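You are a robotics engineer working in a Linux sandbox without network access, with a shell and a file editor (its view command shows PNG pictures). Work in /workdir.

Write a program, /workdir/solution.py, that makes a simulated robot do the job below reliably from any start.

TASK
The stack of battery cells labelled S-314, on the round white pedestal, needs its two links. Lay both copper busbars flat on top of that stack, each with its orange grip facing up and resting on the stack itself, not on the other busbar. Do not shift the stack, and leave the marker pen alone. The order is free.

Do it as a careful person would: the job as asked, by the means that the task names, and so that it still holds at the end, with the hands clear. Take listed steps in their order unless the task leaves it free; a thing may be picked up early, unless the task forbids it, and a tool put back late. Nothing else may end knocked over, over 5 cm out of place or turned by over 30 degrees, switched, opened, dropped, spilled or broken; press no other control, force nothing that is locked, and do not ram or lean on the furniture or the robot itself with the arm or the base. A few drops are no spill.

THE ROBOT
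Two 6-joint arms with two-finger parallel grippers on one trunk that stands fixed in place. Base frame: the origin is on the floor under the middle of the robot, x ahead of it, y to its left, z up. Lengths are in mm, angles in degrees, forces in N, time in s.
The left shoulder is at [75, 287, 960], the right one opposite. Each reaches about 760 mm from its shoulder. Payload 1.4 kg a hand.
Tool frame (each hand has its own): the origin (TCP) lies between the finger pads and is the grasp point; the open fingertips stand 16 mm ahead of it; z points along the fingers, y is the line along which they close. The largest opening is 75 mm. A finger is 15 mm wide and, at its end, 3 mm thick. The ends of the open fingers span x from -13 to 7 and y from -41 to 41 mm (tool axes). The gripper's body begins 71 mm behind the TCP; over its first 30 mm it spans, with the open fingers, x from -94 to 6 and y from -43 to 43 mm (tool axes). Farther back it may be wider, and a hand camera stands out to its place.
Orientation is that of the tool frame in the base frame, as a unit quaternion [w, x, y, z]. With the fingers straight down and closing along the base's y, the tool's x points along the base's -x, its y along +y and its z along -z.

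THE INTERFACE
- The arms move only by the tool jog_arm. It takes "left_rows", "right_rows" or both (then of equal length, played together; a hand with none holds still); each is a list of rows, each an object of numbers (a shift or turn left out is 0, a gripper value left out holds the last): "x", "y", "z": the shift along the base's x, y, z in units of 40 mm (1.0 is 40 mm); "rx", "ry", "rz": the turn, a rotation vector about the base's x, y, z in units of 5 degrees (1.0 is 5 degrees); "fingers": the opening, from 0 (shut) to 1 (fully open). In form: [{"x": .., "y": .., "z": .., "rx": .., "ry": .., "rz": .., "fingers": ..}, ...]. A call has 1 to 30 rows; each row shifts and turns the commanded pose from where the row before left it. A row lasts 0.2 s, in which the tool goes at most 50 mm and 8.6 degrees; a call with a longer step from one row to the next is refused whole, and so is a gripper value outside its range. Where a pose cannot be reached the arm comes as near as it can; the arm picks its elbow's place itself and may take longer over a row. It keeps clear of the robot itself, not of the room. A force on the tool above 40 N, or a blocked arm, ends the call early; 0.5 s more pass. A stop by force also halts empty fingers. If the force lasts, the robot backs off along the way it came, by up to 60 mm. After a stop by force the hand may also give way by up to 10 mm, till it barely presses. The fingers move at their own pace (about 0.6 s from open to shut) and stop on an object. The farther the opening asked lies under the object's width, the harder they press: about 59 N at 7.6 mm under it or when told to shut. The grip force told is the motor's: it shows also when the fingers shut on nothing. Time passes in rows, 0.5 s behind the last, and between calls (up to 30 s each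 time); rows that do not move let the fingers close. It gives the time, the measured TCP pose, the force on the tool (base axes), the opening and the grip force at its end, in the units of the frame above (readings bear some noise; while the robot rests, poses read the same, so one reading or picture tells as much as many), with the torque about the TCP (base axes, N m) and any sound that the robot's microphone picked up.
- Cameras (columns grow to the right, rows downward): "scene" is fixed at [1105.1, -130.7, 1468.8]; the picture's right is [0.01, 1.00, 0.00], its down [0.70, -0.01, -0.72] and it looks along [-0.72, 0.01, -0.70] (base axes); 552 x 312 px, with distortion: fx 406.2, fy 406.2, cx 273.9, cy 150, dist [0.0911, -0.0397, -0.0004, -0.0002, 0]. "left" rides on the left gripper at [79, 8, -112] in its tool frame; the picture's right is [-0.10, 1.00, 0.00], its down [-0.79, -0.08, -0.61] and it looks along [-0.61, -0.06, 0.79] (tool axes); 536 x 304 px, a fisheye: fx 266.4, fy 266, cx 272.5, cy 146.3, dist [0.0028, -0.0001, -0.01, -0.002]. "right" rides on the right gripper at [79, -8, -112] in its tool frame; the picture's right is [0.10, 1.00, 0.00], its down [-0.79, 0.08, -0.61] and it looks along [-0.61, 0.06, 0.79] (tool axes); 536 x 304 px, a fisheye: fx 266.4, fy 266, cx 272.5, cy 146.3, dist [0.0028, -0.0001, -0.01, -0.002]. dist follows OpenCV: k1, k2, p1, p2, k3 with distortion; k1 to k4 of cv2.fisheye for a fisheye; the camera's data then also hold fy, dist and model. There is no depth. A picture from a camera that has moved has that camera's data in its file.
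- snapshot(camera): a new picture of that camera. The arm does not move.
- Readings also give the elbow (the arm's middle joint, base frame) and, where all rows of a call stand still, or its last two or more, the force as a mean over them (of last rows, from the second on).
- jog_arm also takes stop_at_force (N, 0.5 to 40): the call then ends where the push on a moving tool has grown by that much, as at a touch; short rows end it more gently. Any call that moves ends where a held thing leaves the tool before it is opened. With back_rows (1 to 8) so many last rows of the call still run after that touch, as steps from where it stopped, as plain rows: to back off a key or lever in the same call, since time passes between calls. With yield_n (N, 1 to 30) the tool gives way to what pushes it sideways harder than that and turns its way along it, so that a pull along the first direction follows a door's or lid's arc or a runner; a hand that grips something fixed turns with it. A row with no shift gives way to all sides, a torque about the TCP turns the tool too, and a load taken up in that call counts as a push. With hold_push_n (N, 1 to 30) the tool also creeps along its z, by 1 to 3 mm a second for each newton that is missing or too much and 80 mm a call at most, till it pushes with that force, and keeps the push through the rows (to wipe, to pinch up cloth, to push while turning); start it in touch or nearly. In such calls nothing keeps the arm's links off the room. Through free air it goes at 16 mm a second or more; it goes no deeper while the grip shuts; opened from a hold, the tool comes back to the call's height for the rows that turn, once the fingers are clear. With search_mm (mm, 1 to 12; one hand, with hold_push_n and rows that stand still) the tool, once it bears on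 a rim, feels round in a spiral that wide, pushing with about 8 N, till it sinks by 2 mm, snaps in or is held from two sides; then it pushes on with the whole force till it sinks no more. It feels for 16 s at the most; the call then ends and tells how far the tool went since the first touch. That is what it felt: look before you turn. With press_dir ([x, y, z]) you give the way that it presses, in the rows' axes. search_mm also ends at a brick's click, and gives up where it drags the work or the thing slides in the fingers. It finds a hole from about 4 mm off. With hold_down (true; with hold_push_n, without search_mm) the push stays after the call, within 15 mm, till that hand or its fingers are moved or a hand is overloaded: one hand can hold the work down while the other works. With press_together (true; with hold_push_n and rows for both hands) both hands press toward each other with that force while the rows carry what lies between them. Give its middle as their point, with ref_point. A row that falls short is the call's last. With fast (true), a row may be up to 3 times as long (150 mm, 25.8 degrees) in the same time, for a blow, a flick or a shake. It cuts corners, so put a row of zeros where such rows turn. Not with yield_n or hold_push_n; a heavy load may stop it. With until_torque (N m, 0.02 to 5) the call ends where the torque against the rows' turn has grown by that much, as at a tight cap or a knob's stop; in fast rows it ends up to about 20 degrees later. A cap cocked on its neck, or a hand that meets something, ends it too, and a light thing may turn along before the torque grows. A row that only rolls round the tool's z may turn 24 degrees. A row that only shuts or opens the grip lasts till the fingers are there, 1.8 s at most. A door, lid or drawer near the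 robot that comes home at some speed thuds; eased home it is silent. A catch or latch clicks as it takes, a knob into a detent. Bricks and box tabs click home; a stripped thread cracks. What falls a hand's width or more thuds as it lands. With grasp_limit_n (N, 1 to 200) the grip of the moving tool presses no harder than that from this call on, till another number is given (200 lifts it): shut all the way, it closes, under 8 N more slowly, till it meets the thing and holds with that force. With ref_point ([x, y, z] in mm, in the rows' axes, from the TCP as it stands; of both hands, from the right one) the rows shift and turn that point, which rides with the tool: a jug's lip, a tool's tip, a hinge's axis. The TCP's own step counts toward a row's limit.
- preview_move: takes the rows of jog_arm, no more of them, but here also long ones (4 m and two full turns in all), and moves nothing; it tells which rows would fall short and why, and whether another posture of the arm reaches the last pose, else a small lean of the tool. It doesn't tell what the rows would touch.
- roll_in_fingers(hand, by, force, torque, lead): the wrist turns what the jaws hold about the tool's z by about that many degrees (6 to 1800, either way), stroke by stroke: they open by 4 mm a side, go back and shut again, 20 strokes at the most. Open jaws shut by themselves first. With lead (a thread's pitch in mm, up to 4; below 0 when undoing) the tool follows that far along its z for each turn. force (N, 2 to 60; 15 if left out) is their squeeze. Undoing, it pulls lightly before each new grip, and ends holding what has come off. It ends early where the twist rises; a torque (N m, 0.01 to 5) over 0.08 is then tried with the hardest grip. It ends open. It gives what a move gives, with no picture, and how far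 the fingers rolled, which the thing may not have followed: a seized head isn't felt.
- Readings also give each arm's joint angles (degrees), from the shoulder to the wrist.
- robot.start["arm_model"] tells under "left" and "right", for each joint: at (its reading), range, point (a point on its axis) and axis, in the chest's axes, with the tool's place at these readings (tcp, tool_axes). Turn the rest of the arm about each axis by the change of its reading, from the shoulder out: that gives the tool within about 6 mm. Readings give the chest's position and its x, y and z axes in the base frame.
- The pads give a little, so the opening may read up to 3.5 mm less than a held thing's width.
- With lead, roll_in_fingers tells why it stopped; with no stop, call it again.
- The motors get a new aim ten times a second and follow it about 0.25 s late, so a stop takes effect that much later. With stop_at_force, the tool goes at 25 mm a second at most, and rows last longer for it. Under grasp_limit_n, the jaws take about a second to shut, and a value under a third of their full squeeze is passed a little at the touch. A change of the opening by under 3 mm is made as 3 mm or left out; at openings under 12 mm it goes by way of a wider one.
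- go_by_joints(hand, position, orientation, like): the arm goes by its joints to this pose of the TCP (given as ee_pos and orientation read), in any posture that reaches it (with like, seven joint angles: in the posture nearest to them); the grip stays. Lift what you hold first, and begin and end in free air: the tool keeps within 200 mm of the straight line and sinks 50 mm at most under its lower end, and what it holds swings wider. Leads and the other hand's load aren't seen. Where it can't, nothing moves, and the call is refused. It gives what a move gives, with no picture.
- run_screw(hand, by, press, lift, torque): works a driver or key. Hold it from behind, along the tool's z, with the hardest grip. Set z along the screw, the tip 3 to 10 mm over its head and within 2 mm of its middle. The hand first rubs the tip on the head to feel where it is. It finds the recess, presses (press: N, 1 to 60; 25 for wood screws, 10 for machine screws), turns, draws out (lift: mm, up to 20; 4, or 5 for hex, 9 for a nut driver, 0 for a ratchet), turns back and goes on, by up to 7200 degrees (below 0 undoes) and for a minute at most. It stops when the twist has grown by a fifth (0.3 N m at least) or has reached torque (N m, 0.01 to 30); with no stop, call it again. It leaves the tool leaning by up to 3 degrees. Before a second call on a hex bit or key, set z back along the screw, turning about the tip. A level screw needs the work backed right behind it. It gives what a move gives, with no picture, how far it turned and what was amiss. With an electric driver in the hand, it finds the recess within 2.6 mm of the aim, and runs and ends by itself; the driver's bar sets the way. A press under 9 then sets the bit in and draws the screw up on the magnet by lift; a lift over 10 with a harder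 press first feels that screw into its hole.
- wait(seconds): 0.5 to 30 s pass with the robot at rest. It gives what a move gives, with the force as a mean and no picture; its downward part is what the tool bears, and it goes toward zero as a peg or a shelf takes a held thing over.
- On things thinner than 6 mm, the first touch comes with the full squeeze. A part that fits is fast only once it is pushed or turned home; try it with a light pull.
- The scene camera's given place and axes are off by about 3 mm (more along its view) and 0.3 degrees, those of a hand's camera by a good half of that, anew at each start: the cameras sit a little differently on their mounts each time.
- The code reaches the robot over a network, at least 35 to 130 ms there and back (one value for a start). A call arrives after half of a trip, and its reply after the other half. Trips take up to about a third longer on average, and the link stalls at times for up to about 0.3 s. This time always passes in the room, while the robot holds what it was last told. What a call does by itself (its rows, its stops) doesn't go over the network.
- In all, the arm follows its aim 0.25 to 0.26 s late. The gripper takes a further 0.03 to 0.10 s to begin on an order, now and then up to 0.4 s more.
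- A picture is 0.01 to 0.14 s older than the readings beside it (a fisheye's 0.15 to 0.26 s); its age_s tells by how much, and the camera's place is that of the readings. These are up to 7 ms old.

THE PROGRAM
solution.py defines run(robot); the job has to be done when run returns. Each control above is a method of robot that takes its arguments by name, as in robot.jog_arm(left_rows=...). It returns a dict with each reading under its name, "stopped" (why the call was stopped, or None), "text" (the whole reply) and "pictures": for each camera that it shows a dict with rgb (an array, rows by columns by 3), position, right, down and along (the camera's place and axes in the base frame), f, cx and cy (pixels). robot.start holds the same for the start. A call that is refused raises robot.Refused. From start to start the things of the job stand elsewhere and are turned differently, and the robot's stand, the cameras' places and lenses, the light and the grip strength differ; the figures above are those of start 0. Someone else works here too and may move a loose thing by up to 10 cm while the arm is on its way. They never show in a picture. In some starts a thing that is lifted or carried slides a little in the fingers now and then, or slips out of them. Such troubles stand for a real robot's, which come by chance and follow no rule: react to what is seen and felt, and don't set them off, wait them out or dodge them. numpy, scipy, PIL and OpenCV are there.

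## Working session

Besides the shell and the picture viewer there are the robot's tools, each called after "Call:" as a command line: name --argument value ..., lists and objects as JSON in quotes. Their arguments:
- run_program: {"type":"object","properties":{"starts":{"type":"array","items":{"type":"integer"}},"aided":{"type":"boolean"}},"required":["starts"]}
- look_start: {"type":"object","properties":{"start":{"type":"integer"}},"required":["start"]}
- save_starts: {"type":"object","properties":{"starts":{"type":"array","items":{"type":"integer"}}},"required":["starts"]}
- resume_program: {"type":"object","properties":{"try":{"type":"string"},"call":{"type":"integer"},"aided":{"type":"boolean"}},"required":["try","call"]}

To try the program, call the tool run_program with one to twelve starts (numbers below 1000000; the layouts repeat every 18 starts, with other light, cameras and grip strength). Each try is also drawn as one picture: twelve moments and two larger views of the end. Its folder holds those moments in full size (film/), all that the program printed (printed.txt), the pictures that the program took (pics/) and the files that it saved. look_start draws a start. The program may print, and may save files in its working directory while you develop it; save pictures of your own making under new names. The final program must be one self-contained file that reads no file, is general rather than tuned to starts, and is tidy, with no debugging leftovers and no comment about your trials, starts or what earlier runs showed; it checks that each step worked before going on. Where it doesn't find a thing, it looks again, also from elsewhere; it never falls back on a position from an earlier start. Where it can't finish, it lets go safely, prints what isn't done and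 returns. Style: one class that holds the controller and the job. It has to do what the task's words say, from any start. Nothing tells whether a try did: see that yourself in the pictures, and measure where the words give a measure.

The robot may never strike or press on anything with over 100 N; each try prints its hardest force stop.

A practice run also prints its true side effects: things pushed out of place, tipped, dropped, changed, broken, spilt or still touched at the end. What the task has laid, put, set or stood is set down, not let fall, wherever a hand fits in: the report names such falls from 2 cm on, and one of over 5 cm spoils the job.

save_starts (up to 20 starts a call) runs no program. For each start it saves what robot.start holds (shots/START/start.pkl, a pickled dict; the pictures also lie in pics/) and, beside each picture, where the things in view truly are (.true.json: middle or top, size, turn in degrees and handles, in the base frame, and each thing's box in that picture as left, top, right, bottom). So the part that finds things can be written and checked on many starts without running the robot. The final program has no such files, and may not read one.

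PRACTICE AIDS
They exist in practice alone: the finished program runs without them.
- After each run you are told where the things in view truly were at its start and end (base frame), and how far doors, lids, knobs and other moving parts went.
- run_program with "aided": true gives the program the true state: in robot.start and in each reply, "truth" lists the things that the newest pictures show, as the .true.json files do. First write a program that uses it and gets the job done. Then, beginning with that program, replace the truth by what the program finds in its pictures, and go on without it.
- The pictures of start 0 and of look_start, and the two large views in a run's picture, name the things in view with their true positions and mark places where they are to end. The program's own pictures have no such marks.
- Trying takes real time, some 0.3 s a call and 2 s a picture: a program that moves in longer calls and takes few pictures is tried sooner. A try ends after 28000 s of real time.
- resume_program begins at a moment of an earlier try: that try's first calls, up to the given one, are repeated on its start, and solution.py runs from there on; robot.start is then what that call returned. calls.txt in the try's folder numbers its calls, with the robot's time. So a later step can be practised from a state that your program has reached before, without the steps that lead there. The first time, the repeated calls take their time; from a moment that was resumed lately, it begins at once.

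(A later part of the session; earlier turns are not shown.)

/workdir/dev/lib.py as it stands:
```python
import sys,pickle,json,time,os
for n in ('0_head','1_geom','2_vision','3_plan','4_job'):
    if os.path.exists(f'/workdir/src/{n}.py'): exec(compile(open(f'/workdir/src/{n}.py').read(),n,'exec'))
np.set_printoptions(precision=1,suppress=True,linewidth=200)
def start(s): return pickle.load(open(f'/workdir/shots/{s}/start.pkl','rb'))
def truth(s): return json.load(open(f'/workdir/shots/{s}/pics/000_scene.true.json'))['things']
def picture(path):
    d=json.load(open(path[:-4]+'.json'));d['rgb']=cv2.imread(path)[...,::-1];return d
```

```bash
cd /workdir && cat src/4_job.py
```

```text
class Setback(Exception):
    """A step did not go as planned; the job looks again and goes on from there."""


class BusbarJob:
    """The controller of the two arms, and the job that they do."""

    def __init__(self, robot):
        self.robot, self.state = robot, robot.start
        self.aim = {hand: self.pose(hand) for hand in HANDS}        # the commanded poses
        self.sense = {hand: np.zeros(6) for hand in HANDS}          # the way each joint last went
        self.resting = set()
        self.world = Record(view=None, pedestal=None, stack=None, pen=None, bars=[], failures=[])
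        self.hold = None                                            # the busbar in hand, in the tool frame
        self.layer = None                                           # the hand that works on the stack
        self.offset = {hand: Record(p=np.zeros(3), yaw=0.0, measured=False) for hand in HANDS}  # see plan_slot
        self.corrected = None                                       # a busbar whose roll a hand camera has put right
        self.before_fall = None                                     # the other busbars, while one lies as it fell

    # Moving

    def pose(self, hand):
        w, x, y, z = self.state[hand + "_orientation"]
        return np.array(self.state[hand + "_ee_pos"], float), Rotation.from_quat([x, y, z, w]).as_matrix()

    def width(self, hand):
        return self.state[hand + "_gripper_width"]

    @staticmethod
    def dead_band(q):
        """How far each joint stays behind its aim, held by its friction."""
        return np.array([0.2, max(0.5, 0.3 + 0.85 * np.sin(np.radians(q[1]))), 0.5, 0.5, 0.3, 0.3])

    def command(self, hand, aims, opening=None):
        """Lead the commanded pose through these aims, and let the arm settle."""
        rows, last = [], self.aim[hand]
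        for aim in aims:
            row = np.r_[(aim[0] - last[0]) / 40, rotation_vector(aim[1] @ last[1].T) / 5]
            pieces = int(max(np.linalg.norm(row[:3]) / 1.2, np.linalg.norm(row[3:]) / 1.65)) + 1
            rows += [dict(zip(("x", "y", "z", "rx", "ry", "rz"), (row / pieces).tolist())) for _ in range(pieces)]
            last = aim
        rows.append({"x": 0.0})
        if opening is not None:
            rows[0]["fingers"] = float(opening / FULL_OPENING)
        self.resting.discard(hand)
        for first in range(0, len(rows), 30):
            self.state = self.robot.jog_arm(**{hand + "_rows": rows[first:first + 30]})
            if self.state["stopped"]:
                self.aim[hand], self.sense[hand] = self.pose(hand), np.zeros(6)
                raise Setback(self.state["stopped"])
        self.aim[hand] = last

    def move(self, hand, poses, step, opening=None):
        """Go through these poses by step a row, aiming ahead by each joint's dead band."""
        p, R = self.pose(hand)
        q, sense, aims = inverse_kinematics(hand, p, R)[0], self.sense[hand], []
        for goal_p, goal_R in poses:
            shift, spin = goal_p - p, rotation_vector(goal_R @ R.T)
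            count = int(max(np.linalg.norm(shift) / step, np.linalg.norm(spin) / 6.0)) + 1
            for part in np.arange(1, count + 1) / count:
                before, q = q, inverse_kinematics(hand, p + part * shift, from_rotation_vector(part * spin) @ R)[0]
                q = np.clip(q, JOINT_LOW, JOINT_HIGH)
                sense = np.clip(sense + (q - before) / 0.15, -1, 1)
                aims.append(forward_kinematics(hand, q + sense * self.dead_band(q)))
            p, R = goal_p, goal_R
        self.sense[hand] = sense
        self.command(hand, aims, opening)

    def lift(self, hand, height):
        p, R = self.pose(hand)
        self.move(hand, [(p + height * UP, R)], step=9.0)

    def travel(self, hand, p, R, opening=None, by_way_of=None):
        """Go to a pose in free air: an empty hand high above everything, a loaded one just clear of it."""
        outline, things, headroom, lowest = hand_outline(FULL_OPENING), [], HEADROOM, CRUISE_Z
        loaded = self.hold is not None and self.hold.hand == hand
        if loaded:
            outline = np.vstack([outline, carried(BAR_OUTLINE, self.hold.p, self.hold.R)])
            things, headroom, lowest = obstacles(self.world), HEADROOM + self.hold.sag, PEDESTAL_Z
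        poses = [self.pose(hand)]
        for goal in filter(None, (by_way_of, (p, R))):
            poses += route(hand, poses[-1], goal, outline, things, headroom, lowest)
        self.move(hand, poses[1:] + [(p, R)], step=22.0 if loaded else 35.0, opening=opening)
        reached = forward_kinematics(hand, inverse_kinematics(hand, p, R)[0])[0]
        if np.linalg.norm(self.pose(hand)[0] - reached) > 25:
            raise Setback(f"the {hand} hand did not get where it was sent")

    def rest(self):
        """Put the hands away before the chest, where they leave the scene camera's view free."""
        for hand in HANDS:
            if hand not in self.resting:
                heading = -np.sign(FOOT[hand][1]) * 42.0
                self.travel(hand, FOOT[hand] + 215 * direction(heading) + 70 * UP, lean(heading, 15.0))
                self.resting.add(hand)

    def touch_down(self, hand, p, R, start, step=4.0, steps=2):
        """Lower the hand from start above this pose till it no longer follows for so many steps; then ease the push."""
        self.move(hand, [(p + start * UP, R)], step=8.0)
        heights = [self.pose(hand)[0][2]]
        self.lift(hand, -step)
        for _ in np.arange(start, -35, -step):
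            heights.append(self.pose(hand)[0][2])
            if len(heights) > steps and heights[-1 - steps] - heights[-1] < 0.35 * step * steps:
                self.command(hand, [self.pose(hand)])
                self.sense[hand] = np.zeros(6)
                return
            self.command(hand, [(self.aim[hand][0] - step * UP, self.aim[hand][1])])
        raise Setback("the hand met nothing where it was to touch down")

    # Looking

    def look(self, camera):
        """A new view, with the pixels marked that a working hand covers."""
        view = make_view(self.robot.snapshot(camera=camera)["pictures"][camera])
        if camera in HANDS:
            view.covered = view.grey < 0.3 * view.level
            return view
        for hand in set(HANDS) - self.resting:
            outline = hand_outline(FULL_OPENING)
            if self.hold is not None and self.hold.hand == hand:
                outline = np.vstack([outline, carried(BAR_OUTLINE * (1.2, 1.8, 1), self.hold.p, self.hold.R)])
            view.covered |= grow(outline_mask(view, carried(outline, *self.pose(hand))), 5)
        return view

    def search(self, finder, name):
        """Look again with the scene camera, then from several places with each hand's, till the finder has a result."""
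        found = finder(self.look("scene"))
        for hand in ("right", "left"):
            for swing in (25.0, 45.0, 5.0):
                if found is None:
                    heading = -np.sign(FOOT[hand][1]) * swing
                    self.travel(hand, FOOT[hand] + 400 * direction(heading) + 45 * UP, lean(heading, 12.0), FULL_OPENING)
                    found = finder(self.aligned(self.look(hand)))
            self.rest()
        if found is None:
            raise Setback(f"{name} was not found")
        return found

    def aligned(self, view):
        """A hand camera's view, turned so that it shows the stack or the pedestal where that is known to be."""
        world, seen, known = self.world, None, None
        view.covered[:] = False
        if world.stack is not None:
            stack = find_stack(view, world.stack.p, 90)
            seen, known = stack and stack.p, world.stack.p
        elif world.pedestal is not None:
            seen, known = find_pedestal(view), world.pedestal
        if seen is not None:
            seen, known = ((v - view.position) / np.linalg.norm(v - view.position) for v in (seen, known))
            view.axes = view.axes @ Rotation.from_rotvec(np.cross(seen, known)).as_matrix().T
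        return view

    def survey(self):
        """Find everything anew, with the arms out of the way."""
        def stack_in(view):
            return find_stack(view, world.pedestal, PEDESTAL_RADIUS - 25)

        def loose_bar_in(view):
            bars = find_bars(view, world.pedestal, world.stack)
            return next((bar for bar in bars if bar.p[2] < STACK_Z and bar.seen > 0.5), None)

        world = self.world
        self.rest()
        world.view, world.stack, world.bars = self.look("scene"), None, []
        if world.pedestal is None:
            world.pedestal = find_pedestal(world.view)
        if world.pedestal is None:
            world.pedestal = self.search(find_pedestal, "the pedestal")
        world.stack = stack_in(world.view) or self.search(stack_in, "the stack")
        world.pen = find_pen(world.view, world.pedestal, world.stack) or world.pen
        world.bars = [bar for bar in find_bars(world.view, world.pedestal, world.stack) if bar.seen > 0.4]
        if len(world.bars) < 2 and all(bar.p[2] == STACK_Z for bar in world.bars):
            world.bars.append(self.search(loose_bar_in, "a busbar"))
        world.bars = [self.corrected if self.corrected and same_place(bar, self.corrected) else bar for bar in world.bars]

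    def moved_since_survey(self):
        """Take in what the scene camera shows around a working hand; tell whether something lies elsewhere now."""
        world, view = self.world, self.look("scene")
        stack = fit_stack(view, world.stack.p, world.stack.yaw)
        if stack is None or stack.score < 0.75:
            stack = find_stack(view, world.stack.p, 130)
        moved = bool(stack) and stack.score > 0.8 and not same_place(stack, world.stack)
        if moved:
            world.stack = stack
        pen = find_pen(view, world.pedestal, world.stack)
        if pen and world.pen and not is_hidden(view, world.pen.cap) and np.linalg.norm(pen.cap - world.pen.cap) > 20:
            world.pen, moved = pen, True
        found = [bar for bar in find_bars(view, world.pedestal, world.stack) if bar.misfit < 0.3 and bar.seen > 0.7]
        new = [bar for bar in found if not any(same_place(bar, old) for old in world.bars)]
        for old in list(world.bars):
            if new and not is_hidden(view, old.p) and not any(same_place(bar, old) for bar in found):
                world.bars = [bar for bar in world.bars if bar is not old] + [new.pop()]
                moved = True
        return moved

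    def laid(self):
        """The busbars that lie well on the stack, but for one that has just fallen there."""
        return [bar for bar in self.world.bars if is_laid(self.world, bar)
                and (self.before_fall is None or any(same_place(bar, old) for old in self.before_fall))]

    # Taking a busbar

    def choose_grasp(self):
        """The easiest grasp on any busbar left; one that needs no setting down in between comes first."""
        world, laid = self.world, self.laid()
        loose = [bar for bar in world.bars if not any(bar is other for other in laid)]
        trial = Record(**{**vars(world), "bars": laid})
        costs = {hand: plan_slot(trial, nominal_hold(hand), self.offset[hand]).cost - 10 * (hand == self.layer)
                 for hand in HANDS}
        self.layer = min(costs, key=costs.get)
        if costs[self.layer] > CROWDED and laid:
            loose = laid
        loose = [bar for bar in loose if bar.p[2] == STACK_Z] or loose
        grasps = [grasp for bar in loose for hand in HANDS for grasp in plan_ways(world, bar, hand)]
        for grasp in grasps:
            grasp.cost += 14 * (grasp.hand != self.layer or not grasp.by_ends)
            grasp.cost += 20 * sum(old.hand == grasp.hand and old.by_ends == grasp.by_ends
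                                   and same_place(old.bar, grasp.bar) for old in world.failures)
        grasp = min(grasps, key=lambda grasp: grasp.cost)
        if grasp.cost > 100 and self.before_fall is not None and is_laid(world, grasp.bar):
            self.before_fall = None
            raise Setback("a busbar has to stay where it fell on the stack")
        if not np.isfinite(grasp.cost):
            raise Setback("no hand can reach the busbar")
        return grasp

    def sight(self, grasp, expected, slack, rolls=()):
        """The busbar to be grasped as the hand camera shows it, in the frame of the arm's readings."""
        view, twist = self.look(grasp.hand), expected.R @ grasp.bar_R.T
        others = [Record(p=expected.p + twist @ (bar.p - grasp.bar.p), R=twist @ bar.R, roll=bar.roll)
                  for bar in self.world.bars if bar is not grasp.bar]
        bar = fit_any_roll(lambda roll: locate_bar(view, expected.p, expected.R, roll, (slack,) * 3 + (4, 4, 8), view.covered, others),
                           grasp.bar.roll, rolls)
        if bar is None or np.linalg.norm(rotation_vector(bar.R @ grasp.bar_R.T)) > 20:
            raise Setback("the busbar is not where it was seen")
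        return bar

    def come_near(self, grasp, opening):
        """Bring the hand before the busbar, and check with its camera where and how that lies."""
        self.world.failures.append(grasp)
        p, R = viewpoint(grasp.p, grasp.heading), grasp.R
        if grasp.tilt > LOOKING_TILT:
            p, R = drawn_back(grasp.hand, p + 15 * UP, lean(grasp.heading, LOOKING_TILT - 3))
        self.travel(grasp.hand, p, R, opening)
        if self.moved_since_survey():
            raise Setback("something has been moved")
        bar = self.sight(grasp, Record(p=grasp.bar.p, R=grasp.bar_R), 20, ROLLS)
        if bar.roll != grasp.bar.roll:
            self.world.failures.pop()
            self.corrected = Record(**{**vars(grasp.bar), "roll": bar.roll, "R": grasp.bar_R, "yaw": bearing(grasp.bar_R[:, 0])})
            raise Setback("the busbar lies another way up than it seemed from afar")
        return bar

    def guided(self, grasp, bar, shift):
        """The arm's reading that has the hand shifted so from its planned pose, going by the busbar as seen."""
        p, twist = self.pose(grasp.hand)[0], bar.R @ grasp.bar_R.T
        return within_reach(grasp.hand, p + grasp.p - grasp.bar.p + shift - (p - bar.p) @ twist, twist @ grasp.R)

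    def push(self, push):
        """Stroke a busbar with shut fingers; the next survey tells what came of it."""
        hand, (start, touch, end) = push.hand, push.stroke
        bar = self.come_near(push, FULL_OPENING)
        self.move(hand, [self.guided(push, bar, shift) for shift in (start + 35 * UP, start, touch)], step=6.0, opening=0.0)
        p, R = self.pose(hand)
        self.move(hand, [(p + end - touch, R), (p + end - touch + 35 * UP, R)], step=6.0)

    def approach(self, grasp):
        """Guide the open fingers round the grip by the hand camera; gives the busbar as last seen.

        A hand that has to lean too far for that goes by its first look, and by touch.
        """
        hand, ahead, wanted = grasp.hand, direction(grasp.heading), grasp.p - grasp.bar.p
        bar, blind = self.come_near(grasp, OPENING[grasp.by_ends]), grasp.tilt > LOOKING_TILT
        for touching in (False, True) * 3:
            p, twist = self.pose(hand)[0], bar.R @ grasp.bar_R.T
            goal = self.guided(grasp, bar, -2 * ahead if touching else (22 + 10 * blind) * UP - 12 * ahead)
            if touching:
                self.touch_down(hand, *goal, start=10.0 if blind else 3.0, step=3.5, steps=1)
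            else:
                self.move(hand, [goal], step=10.0)
            shift = self.pose(hand)[0] - p
            bar.p = bar.p + shift - twist @ shift
            if not blind:
                bar = self.sight(grasp, bar, 10)
            (p, R), twist = self.pose(hand), bar.R @ grasp.bar_R.T
            miss = ((p + R @ FINGERTIP - bar.p) @ twist - wanted - grasp.R @ FINGERTIP) @ turn("Z", grasp.heading)
            if touching and np.all(np.abs(miss) < ((6.5, 8, 7.5) if grasp.by_ends else (9, 8, 9.5))):
                return bar
        raise Setback("the fingers did not get round the grip")

    def take(self, grasp):
        """Grasp a busbar and lift it."""
        hand = grasp.hand
        bar = self.approach(grasp)
        self.command(hand, [], opening=0.0)
        if abs(self.width(hand) - 2 * GRIP_HALF[0 if grasp.by_ends else 1]) > 7:
            raise Setback("the fingers did not close on the grip")
        self.world.failures.pop()
        self.before_fall = self.corrected = None
        p, R = self.pose(hand)
        twist = R.T @ turn("Z", bar.yaw) @ bar.R.T @ R      # the hand's true axes in those that are read
        self.hold = Record(hand=hand, by_ends=grasp.by_ends, roll=bar.roll, width=self.width(hand), taken_at=(p, R), setbacks=0,
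                           p=twist @ ((bar.p - p) @ R * (1, 0, 1)), R=twist @ R.T @ bar.R,
                           twist=twist, sag=bar.p[2] - grasp.bar.p[2])
        if not self.offset[hand].measured:
            self.offset[hand].p = 0.7 * (bar.p - grasp.bar.p) * (1, 1, 0) + 5 * UP
        self.world.bars = [other for other in self.world.bars if other is not grasp.bar]
        self.lift(hand, HEADROOM)
        self.check_hold()

    def check_grip(self):
        if abs(self.width(self.hold.hand) - self.hold.width) > 8:
            raise Setback("the busbar has slipped")

    def check_hold(self):
        """Measure how the busbar sits in the fingers now."""
        self.check_grip()
        hold = self.hold
        view, (p, R) = self.look(hold.hand), self.pose(hold.hand)
        R = R @ hold.twist.T
        bar = locate_bar(view, p + R @ hold.p, R @ hold.R, hold.roll, (8, 8, 8, 10, 10, 10), view.covered)
        if bar:
            hold.p, hold.R = (bar.p - p) @ R, R.T @ bar.R

    # Setting it down

    def release_pose(self, target, above=0.0, level=False):
        """The arm's reading that has the held busbar at or above its target."""
        hold, offset = self.hold, self.offset[self.hold.hand]
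        place, yaw = target.p + (hold.sag + above) * UP, target.yaw
        if target.p[2] > PEDESTAL_Z:
            place, yaw = place + offset.p, yaw + offset.yaw
        return release_poses(hold, place, yaw, tilt_of(hold.R) if level else target.tilt)

    def hover(self, plan):
        """Carry the busbar, level as far as the arm allows, to above the place that plan gives; plan anew on changes."""
        hand = self.hold.hand
        for _ in range(3):
            target = plan()
            if not np.isfinite(target.cost):
                raise Setback("there is no place for the busbar within reach")
            p, R = self.release_pose(target, HEADROOM)
            level = drawn_back(hand, *self.release_pose(target, HEADROOM, level=True))
            direct = self.hold.roll or np.linalg.norm(p - self.pose(hand)[0]) < 80
            self.travel(hand, p, R, by_way_of=None if direct else level)
            before = self.hold.R
            self.check_hold()
            if not self.moved_since_survey() and np.linalg.norm(rotation_vector(self.hold.R @ before.T)) < 10:
                return target
        raise Setback("things do not stay where they were seen")

    def let_go(self):
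        """Open the fingers on the busbar that has been set down, and lift them off it."""
        hand, self.hold = self.hold.hand, None
        self.command(hand, [], opening=min(self.width(hand) + 18, FULL_OPENING))
        self.lift(hand, 30.0)

    def set_aside(self):
        """Set the busbar down grip up on the pedestal, where the laying hand can take it by its ends."""
        hand = self.hold.hand
        spot = self.hover(lambda: plan_spot(self.world, self.hold, self.layer, self.pose(hand)[0]))
        self.touch_down(hand, *self.release_pose(spot), start=24.0 if self.hold.roll else 12.0)
        self.let_go()

    def put_back(self):
        """Set whatever the fingers hold down where it was taken, however it hangs in them."""
        hand, (p, R) = self.hold.hand, self.hold.taken_at
        self.lift(hand, 25.0)
        self.travel(hand, p + 60 * UP, R)
        self.touch_down(hand, p, R, start=48.0)
        self.let_go()

    def measure_held(self, slot):
        """Where the scene camera shows that the busbar, touching the stack, will come to lie; None if it is hidden."""
        view, (p, R), offset = self.look("scene"), self.pose(self.hold.hand), self.offset[self.hold.hand]
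        bar = Record(p=p + R @ self.hold.p - offset.p, R=turn("Z", -offset.yaw) @ R @ self.hold.R)
        fingers, height = view.covered & (view.grey < 0.45 * view.level), slot.p[2]
        for _ in range(2):
            origin = np.r_[bar.p[:2], height - settling(bar.R)[2]]
            bar = locate_bar(view, origin, bar.R, 0, (14, 14, 0, 0, 0, 10), fingers, self.world.bars)
            if bar is None or bar.seen < 0.45:
                return None
            place = bar.p + settling(bar.R)
            height = bearing_height(self.world.stack, place, bar.yaw)
        return Record(p=place, yaw=bar.yaw)

    @staticmethod
    def correct(offset, slot, bar):
        """Take a busbar's miss of its slot into the offset; gives how much it matters."""
        miss, turned = (bar.p - slot.p) * (1, 1, 0), wrap(bar.yaw - slot.yaw, 180)
        offset.p, offset.yaw, offset.measured = offset.p - miss, offset.yaw - turned, True
        return np.hypot(miss @ direction(slot.yaw + 90), 0.7 * miss @ direction(slot.yaw)) + 0.5 * abs(turned)

    def lay(self):
        """Set the busbar on the stack, and let go once the scene camera shows it in its slot.

        Where the hand hides it, it goes by the arm's readings, and is checked once the hand is away.
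        """
        hand, offset, slot = self.hold.hand, self.offset[self.hold.hand], None
        for allowed in (3.5, 4.0, 4.5, 5.5, 7.0, 9.0):
            if slot is None or inverse_kinematics(hand, *self.release_pose(slot))[1] > LONGEST_STRETCH + 1:
                slot = self.hover(lambda: plan_slot(self.world, self.hold, offset))
            self.move(hand, [self.release_pose(slot, 25.0)], step=10.0)
            p, R = self.release_pose(slot)
            self.touch_down(hand, p, R, start=12.0)
            self.check_grip()
            offset.p[2] += self.pose(hand)[0][2] - p[2]
            bar = self.measure_held(slot)
            if bar is None:
                self.let_go()
                self.survey()
                bar = min(self.world.bars, key=lambda bar: np.linalg.norm(bar.p - slot.p), default=None)
                if bar and np.linalg.norm(bar.p - slot.p) < 30:
                    self.correct(offset, slot, bar)
                return
            if self.correct(offset, slot, bar) < allowed:
                self.let_go()
                return
            self.lift(hand, 25.0)
        raise Setback("the busbar did not come to its slot")

    # The job

    def recover(self, giving_up=False):
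        """After a setback: put back a busbar that is held badly or keeps failing, and free the fingers."""
        hold = self.hold
        if hold is not None:
            self.command(hold.hand, [], opening=0.0)
            if self.width(hold.hand) > EMPTY_WIDTH:
                hold.setbacks += 1
                if giving_up or hold.setbacks > 1 or abs(self.width(hold.hand) - hold.width) > 8:
                    self.put_back()
                return
            self.hold, self.before_fall = None, self.world.bars
        for hand in set(HANDS) - self.resting:
            if EMPTY_WIDTH < self.width(hand) < 55:
                self.command(hand, [], opening=self.width(hand) + 18)

    def step(self):
        """Do the next thing that is needed; gives True once both busbars are seen in place."""
        if self.hold is None:
            self.survey()
            if len(self.laid()) == 2:
                return True
            grasp = self.choose_grasp()
            if grasp.stroke is not None:
                self.push(grasp)
                return False
            self.take(grasp)
        if self.hold.hand == self.layer and self.hold.by_ends:
            self.lay()
        else:
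            self.set_aside()
        return False

    def give_up(self, reason):
        """Leave everything safe, and tell what is not done."""
        try:
            self.recover(giving_up=True)
            self.rest()
        except (Setback, self.robot.Refused) as setback:
            print(f"The hands could not be put away: {setback}.")
        print(f"Not done: {2 - len(self.laid())} of the two busbars not seen lying on the stack ({reason}).")

    def work(self):
        setbacks = []
        for _ in range(MOST_STEPS):
            try:
                if setbacks:
                    self.recover()
                if self.step():
                    print("Both busbars lie on the stack.")
                    return
                setbacks = []
            except (Setback, self.robot.Refused) as setback:
                print(f"Setback: {setback}.")
                setbacks.append(str(setback))
                if setbacks.count(setbacks[-1]) > 4:
                    break
        self.give_up(setbacks[-1] if setbacks else "it took too many tries")


def run(robot):
    BusbarJob(robot).work()
```

```bash
cd /workdir && cat dev/debug.py dev/build.sh dev/ed.py dev/sum.py dev/stage_repick.py dev/t8.py; ls runs | tail -30
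```

```text
# ---- development wrapper ----
import functools
np.set_printoptions(precision=1, suppress=True, linewidth=200)
import builtins
def _log(*a):
    with open('log.txt','a') as f: builtins.print(*a,file=f)
def print(*a):
    builtins.print(*[str(x)[:90] for x in a]); _log(*a)
def _truth(job):
    T = job.state.get('truth') or []
    return ' '.join(f"[{t['centre'][0]:.0f} {t['centre'][1]:.0f} {t['centre'][2]:.0f} y{t['yaw']:.0f} t{t['tilt']}]" for t in T if 'bus' in t['name'])
def _wrap(name, show):
    f = getattr(BusbarJob, name)
    @functools.wraps(f)
    def g(self, *a, **k):
        r = f(self, *a, **k)
        _log(f"{self.state['time']:.0f} {name}", show(self, r, *a), _truth(self))
        return r
    setattr(BusbarJob, name, g)
def _bar(b): return 'None' if b is None else f"{b.p} y{b.yaw:.0f} r{b.roll} m{b.misfit:.2f} s{b.seen:.2f}"
def _tilt(R): return np.degrees(np.arccos(-R[2, 2]))
def _sight(s, b, g, *a):
    p, R = s.pose(g.hand); tw = b.R @ g.bar_R.T
    miss = ((p + R @ FINGERTIP - b.p) @ tw - (g.p - g.bar.p) - g.R @ FINGERTIP) @ turn('Z', g.heading)
    return f"d{b.p - g.bar.p} E{rotation_vector(tw) @ turn('Z', g.heading)} miss{miss} r{b.roll} m{b.misfit:.2f} str{inverse_kinematics(g.hand, p, R)[1]:.0f}"
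_wrap('survey', lambda s, r: f"stack {s.world.stack.p[:2]} y{s.world.stack.yaw:.0f} " + ' | '.join(_bar(b) + (f" mg{margin_on_stack(s.world.stack, carried(BAR_OUTLINE, b.p, b.R)).min():.0f}" + f" way{seating(s.world.stack, b.p[None], np.array([b.yaw]))[0].ravel()} laid={is_laid(s.world, b)}" if b.p[2] > 800 else '') for b in s.world.bars))
_wrap('choose_grasp', lambda s, g: f"{g.hand} ends={g.by_ends} cost {g.cost:.0f} head {g.heading:.0f} tilt {_tilt(g.R):.0f} layer {s.layer}")
_wrap('sight', _sight)
_wrap('check_hold', lambda s, r: f"{s.hold.p} rot{rotation_vector(s.hold.R @ nominal_hold('left').R.T)} w{s.state[s.hold.hand + '_gripper_width']}")
_wrap('hover', lambda s, t, *a: f"{t.p} y{t.yaw:.0f} tilt {t.tilt:.0f} cost {t.cost:.0f} err {s.pose(s.hold.hand)[0] - s.release_pose(t)[0] - HEADROOM * UP}")
_wrap('touch_down', lambda s, r, h, p, R, *a: f"err {s.pose(h)[0] - p} str{inverse_kinematics(h, p, R)[1]:.0f}")
_cor = BusbarJob.correct
def _co(o, slot, b):
    r = _cor(o, slot, b)
    _log(f"   correct {r:.1f} {b.p[:2] - slot.p[:2]} off {o.p} {o.yaw:.1f} tilt {slot.tilt}")
    return r
BusbarJob.correct = staticmethod(_co)
_lb, _last = locate_bar, [None]
def locate_bar(*a, **k):
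    _last[0] = _lb(*a, **k)
    return _last[0]
def _mh(s, r, slot):
    b, T = _last[0], s.state.get('truth') or []
    st = [t for t in T if 'stack' in t['name']]
    if b is None or not st: return 'None'
    mid = b.p + 7 * b.R[:, 2]
    t = min((t for t in T if 'bus' in t['name']), key=lambda t: np.linalg.norm(t['centre'] - mid))
    return f"{'HIDDEN' if r is None else 'ok'} seen {b.seen:.2f} m{b.misfit:.2f} err {(mid - s.world.stack.p - t['centre'] + st[0]['centre'])[:2]} {wrap(b.yaw - t['yaw'], 180):.0f}"
_wrap('measure_held', _mh)
_wrap('push', lambda s, r, g: f'{g.stroke.ravel()}')
_cmd = BusbarJob.command
def _c(self, hand, aims, opening=None):
    import sys
    _cmd(self, hand, aims, opening)
    qa = inverse_kinematics(hand, *self.aim[hand])[0]
    q = inverse_kinematics(hand, *self.pose(hand))[0]
    f, names = sys._getframe(1), []
    while f and len(names) < 5: names.append(f.f_code.co_name); f = f.f_back
    with open('cmd.txt', 'a') as o: builtins.print(f"{self.state['time']:.0f}", '/'.join(n for n in names if n != 'g'), hand, 'p', self.pose(hand)[0], 'lead', self.aim[hand][0] - self.pose(hand)[0], 'q', q, 'qa-q', (qa - q)[1:4], 'F', self.state[hand + '_contact_force'], _truth(self), file=o)
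BusbarJob.command = _c
_wrap('let_go', lambda s, r: '')
_wrap('put_back', lambda s, r: '')
_wrap('search', lambda s, r, f, n: f'{n} {getattr(r, "p", r)}')
#!/bin/bash
cd /workdir; cat src/0_head.py src/1_geom.py src/2_vision.py src/3_plan.py src/4_job.py > solution.py
[ "$1" = debug ] && cat dev/debug.py >> solution.py
python3 -c "import ast;ast.parse(open('solution.py').read())" && wc -l solution.py
def sub(path, pairs):
    path='/workdir/'+path
    s=open(path).read()
    for a,b in pairs:
        assert s.count(a)==1,(path,a,s.count(a))
        s=s.replace(a,b)
    open(path,'w').write(s)
import sys,glob,re
for d in sorted(glob.glob(f'/workdir/runs/{sys.argv[1]}'+('' if '_' in sys.argv[1] else '_*')),key=lambda d:int(d.split('start')[1])):
    L=open((glob.glob(d+'/**/log.txt',recursive=True)+[d+'/printed.txt'])[0]).read().splitlines()
    print('==',d.split('/')[-1],'lines',len(L))
    for l in L:
        if len(sys.argv)>2 and re.search(sys.argv[2],l) or l.startswith(('Setback','Both','Not','Trace','  File')) or 'Error' in l: print('  ',l[:210])


def run(robot):
    job = BusbarJob(robot)
    lay, done = job.lay, []
    def staged():
        lay()
        done.append(1)
        if len(done) in (1, 3):
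            job.before_fall = list(job.world.bars)
            print('STAGED as fallen')
    job.lay = staged
    job.work()
exec(open('/workdir/dev/lib.py').read())
import glob,re
def rows(d):
    last={}
    for l in open(d+'/cmd.txt'):
        m=re.match(r'(\d+) (\S+) (\w+) p \[(.*?)\] lead \[(.*?)\] q \[(.*?)\] qa-q \[(.*?)\]',l)
        t,name,h=m.groups()[:3];p,lead,q,lag=(np.array(x.split(),float) for x in m.groups()[3:])
        sw=np.degrees(lead@direction(q[0]+90)/np.linalg.norm((p-FOOT[h])[:2]))
        if h in last: yield name,h,q,q-last[h],np.r_[sw,lag]
        last[h]=q
for d in sorted(glob.glob('/workdir/runs/0[23][019]_start*')):
    if not os.path.exists(d+'/cmd.txt'): continue
    R=[r for r in rows(d) if r[0].startswith('move') and 'touch_down' not in r[0] and 'rest' not in r[0]]
    for h in HANDS:
        X=[r for r in R if r[1]==h]
        if len(X)<8: continue
        o=''
        for j in range(4):
            a=[[r[4][j] for r in X if r[3][j]*s>1.5 and 'travel' not in r[0]] for s in (1,-1)]
            o+=' | '+' '.join(f'{np.mean(x):5.1f}±{np.std(x):.1f}' if len(x)>1 else '    -    ' for x in a)
        print(d[14:],h[0],o)
026_start4
027_start4
028_start0
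028_start7
029_start126
029_start127
029_start128
029_start129
029_start130
029_start131
029_start132
029_start133
029_start134
029_start135
029_start136
029_start137
030_start138
030_start139
030_start140
030_start141
030_start142
030_start143
031_start138
031_start139
031_start140
031_start141
031_start142
031_start62
031_start77
031_start96
```

```bash
cd /workdir && cp -r src src_v4 && cut -c1-230 runs/031_start62/log.txt | head -90; python3 dev/t8.py | tail -30
```

```text
7 survey stack [761.  -74.6] y-141 [ 539.3 -102.6  770. ] y22 r0 m0.08 s1.02 | [625.1 111.3 770. ] y46 r0 m0.10 s1.03 [537 -99 777 y-158 t0] [624 116 777 y-135 t0]
7 choose_grasp right ends=False cost 14 head 22 tilt 45 layer right [537 -99 777 y-158 t0] [624 116 777 y-135 t0]
14 sight d[11.6 10.5 -1.2] E[-1.6 -3.4 -1.4] miss[-62.6  -7.6  49.9] r0 m0.02 str310 [537 -99 777 y-158 t0] [624 116 777 y-135 t0]
16 sight d[10.6 11.3 -0.2] E[ 0.7 -3.8 -0. ] miss[-13.5   3.3  18.7] r0 m0.01 str342 [537 -99 777 y-158 t0] [624 116 777 y-135 t0]
19 touch_down err [ 1.  -0.8  4.9] str350 [537 -99 777 y-158 t0] [624 116 777 y-135 t0]
19 sight d[10.6  9.1  1.3] E[ 1.2 -3.  -0.2] miss[-1.5  0.9  2.5] r0 m0.01 str351 [537 -99 777 y-158 t0] [624 116 777 y-135 t0]
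22 check_hold [ 9.8 -0.2 18. ] rot[-66.8   3.8 -60.9] w24.1 [533 -100 808 y-158 t1] [624 116 777 y-135 t0]
25 check_hold [ 9.9 -0.2 16.5] rot[-65.9   3.7 -61.8] w24.1 [555 -124 809 y-121 t2] [624 116 777 y-135 t0]
25 hover [ 564. -112.  770.] y60 tilt 49 cost 16 err [-4.  -3.8 -3. ] [555 -124 809 y-121 t2] [624 116 777 y-135 t0]
31 touch_down err [ 1.  -1.7  1. ] str400 [560 -122 778 y-121 t1] [624 116 777 y-135 t0]
33 let_go  [560 -122 777 y-121 t0] [624 116 777 y-135 t0]
39 survey stack [761.  -74.5] y-141 [ 561.6 -125.8  770. ] y59 r0 m0.07 s1.03 | [625.1 111.3 770. ] y46 r0 m0.10 s1.03 [560 -122 777 y-121 t0] [624 116 777 y-135 t0]
39 choose_grasp right ends=True cost 7 head 329 tilt 45 layer right [560 -122 777 y-121 t0] [624 116 777 y-135 t0]
Setback: the busbar is not where it was seen.
51 survey stack [761.  -74.6] y-141 [559.4 -55.1 770. ] y59 r0 m0.08 s1.02 | [625.1 111.3 770. ] y46 r0 m0.10 s1.03 [558 -51 777 y-122 t0] [624 116 777 y-135 t0]
51 choose_grasp right ends=True cost 9 head 329 tilt 45 layer right [558 -51 777 y-122 t0] [624 116 777 y-135 t0]
58 sight d[ 3.   2.4 -2.1] E[ 1.5  4.7 -0.7] miss[-54.   -3.2  38.4] r0 m0.05 str462 [558 -51 777 y-122 t0] [624 116 777 y-135 t0]
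60 sight d[ 3.1  2.6 -0.9] E[ 1.4  5.2 -0.8] miss[-10.3  -2.2  23. ] r0 m0.04 str477 [558 -51 777 y-122 t0] [624 116 777 y-135 t0]
63 touch_down err [3.5 0.3 1.4] str477 [558 -51 777 y-121 t0] [624 116 777 y-135 t0]
63 sight d[3.  2.3 0.2] E[ 1.5  3.1 -0.7] miss[3.1 2.2 1.3] r0 m0.12 str478 [558 -51 777 y-121 t0] [624 116 777 y-135 t0]
67 check_hold [11.5 -1.1 16.8] rot[ 1.4 -1.4 -1. ] w42.8 [558 -50 807 y-121 t1] [624 116 777 y-135 t0]
Setback: stopped in row 16 (right hand): the held thing left the tool; the commanded pose is now the measured one.
78 survey stack [761.  -74.6] y-141 [625.1 111.3 770. ] y46 r0 m0.10 s1.03 | [632. -73. 770.] y141 r0 m0.08 s1.00 [630 -70 777 y-40 t0] [624 116 777 y-135 t0]
78 choose_grasp left ends=True cost 16 head 316 tilt 45 layer right [630 -70 777 y-40 t0] [624 116 777 y-135 t0]
85 sight d[5.  1.  5.4] E[ 3.5  3.6 -2.7] miss[-57.7  -7.5  29.4] r0 m0.05 str407 [630 -70 777 y-40 t0] [624 116 777 y-135 t0]
87 sight d[ 4.3 -0.9  4. ] E[ 3.2  4.2 -3.5] miss[-15.6  -0.8  21.1] r0 m0.04 str454 [630 -70 777 y-40 t0] [624 116 777 y-135 t0]
90 touch_down err [-0.2 -3.7  1.8] str464 [630 -70 777 y-40 t0] [625 115 777 y-136 t0]
90 sight d[ 4.9 -2.2  5.1] E[ 3.2  3.  -4.2] miss[ 0.7 -2.3  1.9] r0 m0.04 str464 [630 -70 777 y-40 t0] [625 115 777 y-136 t0]
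94 check_hold [10.7 -0.5 18.3] rot[ 2.7 -2.1 -1.9] w42.8 [630 -70 777 y-40 t0] [621 114 805 y-134 t1]
98 check_hold [10.7 -0.7 18.8] rot[ 2.4 -2.3 -2.1] w42.8 [630 -70 777 y-40 t0] [536 55 803 y-93 t2]
98 hover [544.  48. 770.] y264 tilt 43 cost 13 err [-5.   0.2 -7.7] [630 -70 777 y-40 t0] [536 55 803 y-93 t2]
103 touch_down err [-2.5 -0.6  2. ] str407 [630 -70 777 y-40 t0] [539 53 779 y-93 t2]
106 let_go  [630 -70 777 y-40 t0] [538 53 777 y-93 t0]
111 survey stack [761.  -74.6] y-141 [540.3  48.7 770. ] y86 r0 m0.09 s1.01 | [632.  -73.1 770. ] y141 r0 m0.08 s1.00 [630 -70 777 y-40 t0] [538 53 777 y-93 t0]
111 choose_grasp right ends=True cost 4 head 356 tilt 45 layer right [630 -70 777 y-40 t0] [538 53 777 y-93 t0]
118 sight d[4.1 6.6 0.2] E[2.  4.4 1. ] miss[-59.6  -4.   37.1] r0 m0.05 str440 [630 -70 777 y-40 t0] [538 53 777 y-93 t0]
120 sight d[4.4 6.  0.7] E[2.1 5.  1.1] miss[-13.1  -3.1  23.5] r0 m0.05 str474 [630 -70 777 y-40 t0] [538 53 777 y-93 t0]
124 touch_down err [2.3 0.9 3.5] str480 [630 -70 777 y-40 t0] [538 53 777 y-93 t0]
124 sight d[4.2 5.8 1.8] E[2.1 3.4 1.3] miss[2.6 0.3 3.6] r0 m0.08 str481 [630 -70 777 y-40 t0] [538 53 777 y-93 t0]
Setback: stopped in row 5 (right hand): the held thing left the tool; the commanded pose is now the measured one.
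134 survey stack [761.  -74.6] y-141 [556.4  45.3 770. ] y75 r0 m0.09 s1.01 | [632.  -73.1 770. ] y141 r0 m0.08 s1.00 [630 -70 777 y-40 t0] [555 49 777 y-104 t0]
134 choose_grasp left ends=True cost 14 head 345 tilt 45 layer right [630 -70 777 y-40 t0] [555 49 777 y-104 t0]
141 sight d[ 3.3 -0.9  5.5] E[ 1.4  3.  -1.5] miss[-55.   -1.5  35.8] r0 m0.05 str357 [630 -70 777 y-40 t0] [555 49 777 y-104 t0]
143 sight d[2.7 0.5 4.5] E[ 1.3  3.2 -1.8] miss[-10.6  -1.6  22.2] r0 m0.04 str408 [630 -70 777 y-40 t0] [555 49 777 y-104 t0]
146 touch_down err [  5.  -11.4   3.4] str413 [630 -70 777 y-40 t0] [558 48 777 y-107 t0]
146 sight d[ 3.2 -2.8  5.3] E[ 1.9  1.1 -4.8] miss[ 6.6 -6.2  3.6] r0 m0.09 str417 [630 -70 777 y-40 t0] [558 48 777 y-107 t0]
148 sight d[ 5.2 -3.   6.4] E[ 1.8  2.5 -4.8] miss[-13.4  -6.   18.3] r0 m0.05 str398 [630 -70 777 y-40 t0] [558 48 777 y-107 t0]
152 touch_down err [  5.2 -11.8   2.8] str411 [630 -70 777 y-40 t0] [561 48 777 y-109 t0]
152 sight d[ 6.8 -3.3  5.3] E[ 1.8  1.4 -7.5] miss[ 6.1 -8.8  4.9] r0 m0.08 str419 [630 -70 777 y-40 t0] [561 48 777 y-109 t0]
153 sight d[ 9.9 -1.5  6.4] E[ 2.   2.7 -6.6] miss[-12.8  -9.2  20. ] r0 m0.05 str402 [630 -70 777 y-40 t0] [561 48 777 y-109 t0]
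157 touch_down err [ 4.8 -7.3  2.5] str415 [630 -70 777 y-40 t0] [565 47 777 y-110 t0]
157 sight d[10.8 -4.   4.8] E[ 2.   1.8 -7.7] miss[ 3.5 -2.3  4.7] r0 m0.07 str420 [630 -70 777 y-40 t0] [565 47 777 y-110 t0]
160 check_hold [15.3  0.1 16.5] rot[5.6 1.2 2.2] w43.2 [630 -70 777 y-40 t0] [563 44 804 y-109 t1]
162 check_hold [14.2 -0.1 18.8] rot[2.8 0.6 0.7] w43.2 [630 -70 777 y-40 t0] [540 51 802 y-90 t3]
162 hover [544.  48. 770.] y264 tilt 46 cost 13 err [-0.9 -3.8 -9. ] [630 -70 777 y-40 t0] [540 51 802 y-90 t3]
168 touch_down err [ -0.2 -10.5   1.2] str396 [630 -70 777 y-40 t0] [542 44 778 y-92 t4]
171 let_go  [630 -70 777 y-40 t0] [542 44 777 y-92 t0]
176 survey stack [761.  -74.6] y-141 [543.3  39.3 770. ] y87 r0 m0.08 s1.01 | [632. -73. 770.] y141 r0 m0.08 s1.00 [630 -70 777 y-40 t0] [542 44 777 y-92 t0]
176 choose_grasp right ends=True cost 4 head 357 tilt 45 layer right [630 -70 777 y-40 t0] [542 44 777 y-92 t0]
183 sight d[3.4 8.4 0.6] E[2.1 4.7 1. ] miss[-59.8  -7.6  38.5] r0 m0.05 str431 [630 -70 777 y-40 t0] [542 44 777 y-92 t0]
186 sight d[4.2 6.1 0.9] E[2.3 4.5 1.1] miss[-13.5  -0.9  22.2] r0 m0.06 str469 [630 -70 777 y-40 t0] [542 44 777 y-92 t0]
189 touch_down err [ 1.6 -0.8  2.3] str472 [630 -70 777 y-40 t0] [542 44 777 y-91 t0]
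189 sight d[5.3 5.5 2.1] E[2.3 2.9 2.1] miss[ 0.4 -1.1  2.2] r0 m0.09 str470 [630 -70 777 y-40 t0] [542 44 777 y-91 t0]
192 check_hold [10.3 -1.4 17.9] rot[ 1.  -0.7 -2.7] w42.8 [630 -70 777 y-40 t0] [540 39 808 y-92 t1]
Setback: stopped in row 6 (right hand): the held thing left the tool; the commanded pose is now the measured one.
201 survey stack [761.  -74.5] y-141 [545.4  14.2 770. ] y74 r0 m0.10 s1.01 | [632.  -73.1 770. ] y141 r0 m0.08 s1.00 [630 -70 777 y-40 t0] [541 13 777 y-106 t180]
201 choose_grasp right ends=True cost 7 head 344 tilt 45 layer right [630 -70 777 y-40 t0] [541 13 777 y-106 t180]
208 sight d[ 1.1 -0.7 -2.1] E[ 1.9  3.4 -0.7] miss[-53.7  -0.8  42.3] r180 m0.06 str452 [630 -70 777 y-40 t0] [541 13 777 y-106 t180]
Setback: the busbar lies another way up than it seemed from afar.
215 survey stack [761.  -74.6] y-141 [545.4  14.2 770. ] y-106 r180 m0.10 s1.01 | [632.  -73.1 770. ] y141 r0 m0.08 s1.00 [630 -70 777 y-40 t0] [541 13 777 y-106 t180]
215 choose_grasp right ends=True cost 27 head 411 tilt 45 layer right [630 -70 777 y-40 t0] [541 13 777 y-106 t180]
222 sight d[3.6 9.5 3.5] E[1.4 3.9 0. ] miss[-62.7  -2.9  32.6] r0 m0.05 str436 [630 -70 777 y-40 t0] [541 13 777 y-106 t180]
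224 sight d[ 2.2 11.1  2.5] E[1.8 4.2 0.7] miss[-13.1   0.3  24.2] r0 m0.04 str487 [630 -70 777 y-40 t0] [541 13 777 y-106 t180]
229 touch_down err [-9.  -6.9  3.7] str496 [630 -70 777 y-40 t0] [541 13 777 y-106 t180]
229 sight d[ 3.4 11.1  2.5] E[1.9 2.5 1.1] miss[-12.5   3.2   3.7] r0 m0.06 str491 [630 -70 777 y-40 t0] [541 13 777 y-106 t180]
230 sight d[3.7 8.8 3.5] E[1.7 3.5 0.6] miss[-11.9   2.6  18.6] r0 m0.05 str484 [630 -70 777 y-40 t0] [541 13 777 y-106 t180]
234 touch_down err [-3.6 -3.1 12.3] str493 [630 -70 777 y-40 t0] [541 13 777 y-106 t180]
234 sight d[ 2.9 11.   2.8] E[2.1 3.1 1.5] miss[-7.7 -1.1 13.4] r0 m0.05 str492 [630 -70 777 y-40 t0] [541 13 777 y-106 t180]
235 sight d[3.9 8.7 3.6] E[1.8 3.2 0.6] miss[-13.5   1.7  16.2] r0 m0.05 str487 [630 -70 777 y-40 t0] [541 13 777 y-106 t180]
239 touch_down err [-3.2 -4.4  8.8] str492 [630 -70 777 y-40 t0] [541 13 777 y-106 t180]
239 sight d[ 2.6 10.9  3. ] E[1.9 2.7 1.3] miss[-8.1 -2.8  9.9] r0 m0.05 str491 [630 -70 777 y-40 t0] [541 13 777 y-106 t180]
Setback: the fingers did not get round the grip.
246 survey stack [761.  -74.5] y-141 [545.4  14.2 770. ] y-106 r180 m0.10 s1.01 | [632.  -73.1 770. ] y141 r0 m0.08 s1.00 [630 -70 777 y-40 t0] [541 13 777 y-106 t180]
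246 choose_grasp right ends=False cost 28 head 74 tilt 45 layer right [630 -70 777 y-40 t0] [541 13 777 y-106 t180]
252 sight d[-1.2 10.   2.9] E[-0.2 -1.7  0.9] miss[-59.1  -3.4  42.5] r180 m0.02 str414 [630 -70 777 y-40 t0] [541 13 777 y-106 t180]
255 sight d[-2.9 13.8  1.8] E[ 0.4 -2.5  0.7] miss[-15.5  -2.7  21.4] r180 m0.02 str429 [630 -70 777 y-40 t0] [541 13 777 y-106 t180]
258 touch_down err [ 3.1 -3.8  5. ] str431 [630 -70 777 y-40 t0] [541 13 777 y-106 t180]
258 sight d[-3.8  7.2  3.1] E[ 1.1 -3.9  0.9] miss[ 1.1 -3.5  3.8] r180 m0.07 str431 [630 -70 777 y-40 t0] [541 13 777 y-106 t180]
261 check_hold [-9.4 -0.6 38.3] rot[-66.4   6.8 -64. ] w24.1 [630 -70 777 y-40 t0] [540 11 806 y-104 t179]
Setback: stopped in row 6 (right hand): the held thing left the tool; the commanded pose is now the measured one.
021_start1 r  |     -         -     |     -      -0.9±0.0 |     -      -0.9±0.3 |   0.6±0.0     -    
029_start126 r  |     -         -     |   0.8±0.3  -1.2±0.4 |   0.3±0.3  -0.5±0.7 |   0.2±0.5  -1.2±0.4
029_start127 l  |     -         -     |     -      -0.9±0.0 |     -       0.2±0.2 |  -1.1±0.2     -    
029_start127 r  |   0.1±0.0  -0.2±0.0 |   0.9±0.2  -0.9±0.2 |     -      -0.7±0.3 |   0.4±0.4  -0.3±0.2
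029_start128 r  |     -         -     |   0.8±0.2  -0.9±0.1 |     -      -0.6±0.5 |   0.4±0.6     -    
029_start129 r  |     -      -0.1±0.0 |   0.8±0.1  -1.0±0.2 |     -      -0.6±0.4 |   0.3±0.5  -0.8±0.5
029_start130 r  |   0.1±0.0  -0.1±0.1 |   0.6±0.3  -1.4±0.3 |   1.0±0.6  -0.2±0.4 |   0.0±0.5  -1.1±0.7
029_start131 r  |     -         -     |   1.0±0.3  -1.1±0.2 |  -0.5±0.2  -0.9±0.4 |   0.4±0.4     -    
029_start132 r  |     -         -     |   1.1±0.2  -0.6±0.3 |     -      -1.3±0.5 |   0.8±0.6  -0.7±0.1
029_start133 r  |     -      -0.1±0.0 |   0.9±0.2  -1.0±0.3 |     -      -0.8±0.5 |   0.4±0.6  -1.2±0.1
029_start134 r  |     -      -0.0±0.0 |   1.0±0.2  -0.7±0.2 |     -      -1.2±0.5 |   0.4±0.4  -0.9±0.0
029_start135 r  |     -      -0.1±0.0 |   1.0±0.1  -1.0±0.2 |  -0.0±0.3  -1.0±0.4 |   0.4±0.4  -0.5±0.6
029_start136 l  |     -         -     |   0.7±0.2  -1.2±0.2 |     -      -0.3±0.3 |   0.3±0.3     -    
029_start136 r  |     -      -0.2±0.0 |   0.9±0.1  -1.2±0.2 |   0.1±0.1  -0.6±0.4 |   0.1±0.5  -0.8±0.3
029_start137 r  |     -         -     |   0.9±0.0  -0.9±0.2 |     -      -0.8±0.2 |   0.3±0.4  -0.7±0.4
030_start138 r  |   0.1±0.0     -     |   0.7±0.3  -1.2±0.2 |  -0.2±0.2  -0.6±0.4 |   0.4±0.3     -    
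030_start139 r  |     -         -     |   1.2±0.7  -1.2±0.2 |     -      -0.4±0.8 |  -0.1±0.5     -    
030_start140 r  |     -      -0.1±0.1 |   0.7±0.4  -1.4±0.4 |   1.6±0.3  -0.1±1.0 |   0.0±0.6  -1.4±1.2
030_start141 l  |   0.2±0.1     -     |   0.8±0.3  -1.2±0.2 |  -0.3±0.1  -0.6±0.4 |   0.3±0.4  -0.6±0.3
030_start142 r  |   0.1±0.0     -     |   0.7±0.3  -1.1±0.2 |   0.1±0.6  -0.4±0.6 |  -0.0±0.5  -0.5±0.6
030_start143 r  |   0.2±0.0  -0.1±0.1 |   1.1±0.2  -0.9±0.1 |   0.0±0.5  -0.9±0.4 |   0.4±0.4  -1.3±0.6
031_start138 r  |   0.1±0.0     -     |   0.8±0.1  -1.2±0.3 |     -      -0.5±0.4 |   0.2±0.2     -    
031_start139 r  |     -         -     |   0.8±0.3  -1.2±0.3 |   0.0±0.4  -0.5±0.6 |  -0.2±0.5  -0.7±0.4
031_start140 r  |   0.1±0.1  -0.1±0.0 |   1.2±0.4  -0.7±0.4 |  -0.4±0.9  -0.9±1.0 |   0.7±0.6  -0.1±0.5
031_start141 l  |   0.0±0.1  -0.2±0.0 |   1.0±0.4  -0.9±0.4 |  -0.4±0.6  -1.0±1.1 |   0.6±0.6  -0.6±0.5
031_start142 r  |     -         -     |   0.8±0.3  -0.9±0.3 |     -      -0.7±0.3 |   0.3±0.3     -    
031_start62 l  |     -         -     |   0.4±0.6  -1.8±0.7 |   2.0±0.9  -0.1±0.8 |   0.2±0.5     -    
031_start62 r  |   0.0±0.0  -0.0±0.1 |   0.9±0.3  -0.9±0.3 |   0.3±0.4  -0.7±0.7 |   0.3±0.5  -0.4±0.4
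031_start77 r  |   0.0±0.1  -0.2±0.0 |   0.9±0.3  -1.2±0.2 |  -0.4±0.6  -1.2±0.4 |   0.5±0.5  -0.2±0.5
031_start96 r  |   0.2±0.1  -0.1±0.1 |   1.1±0.2  -0.9±0.3 |  -0.4±0.4  -1.1±0.5 |   0.2±0.5  -0.7±0.5
```

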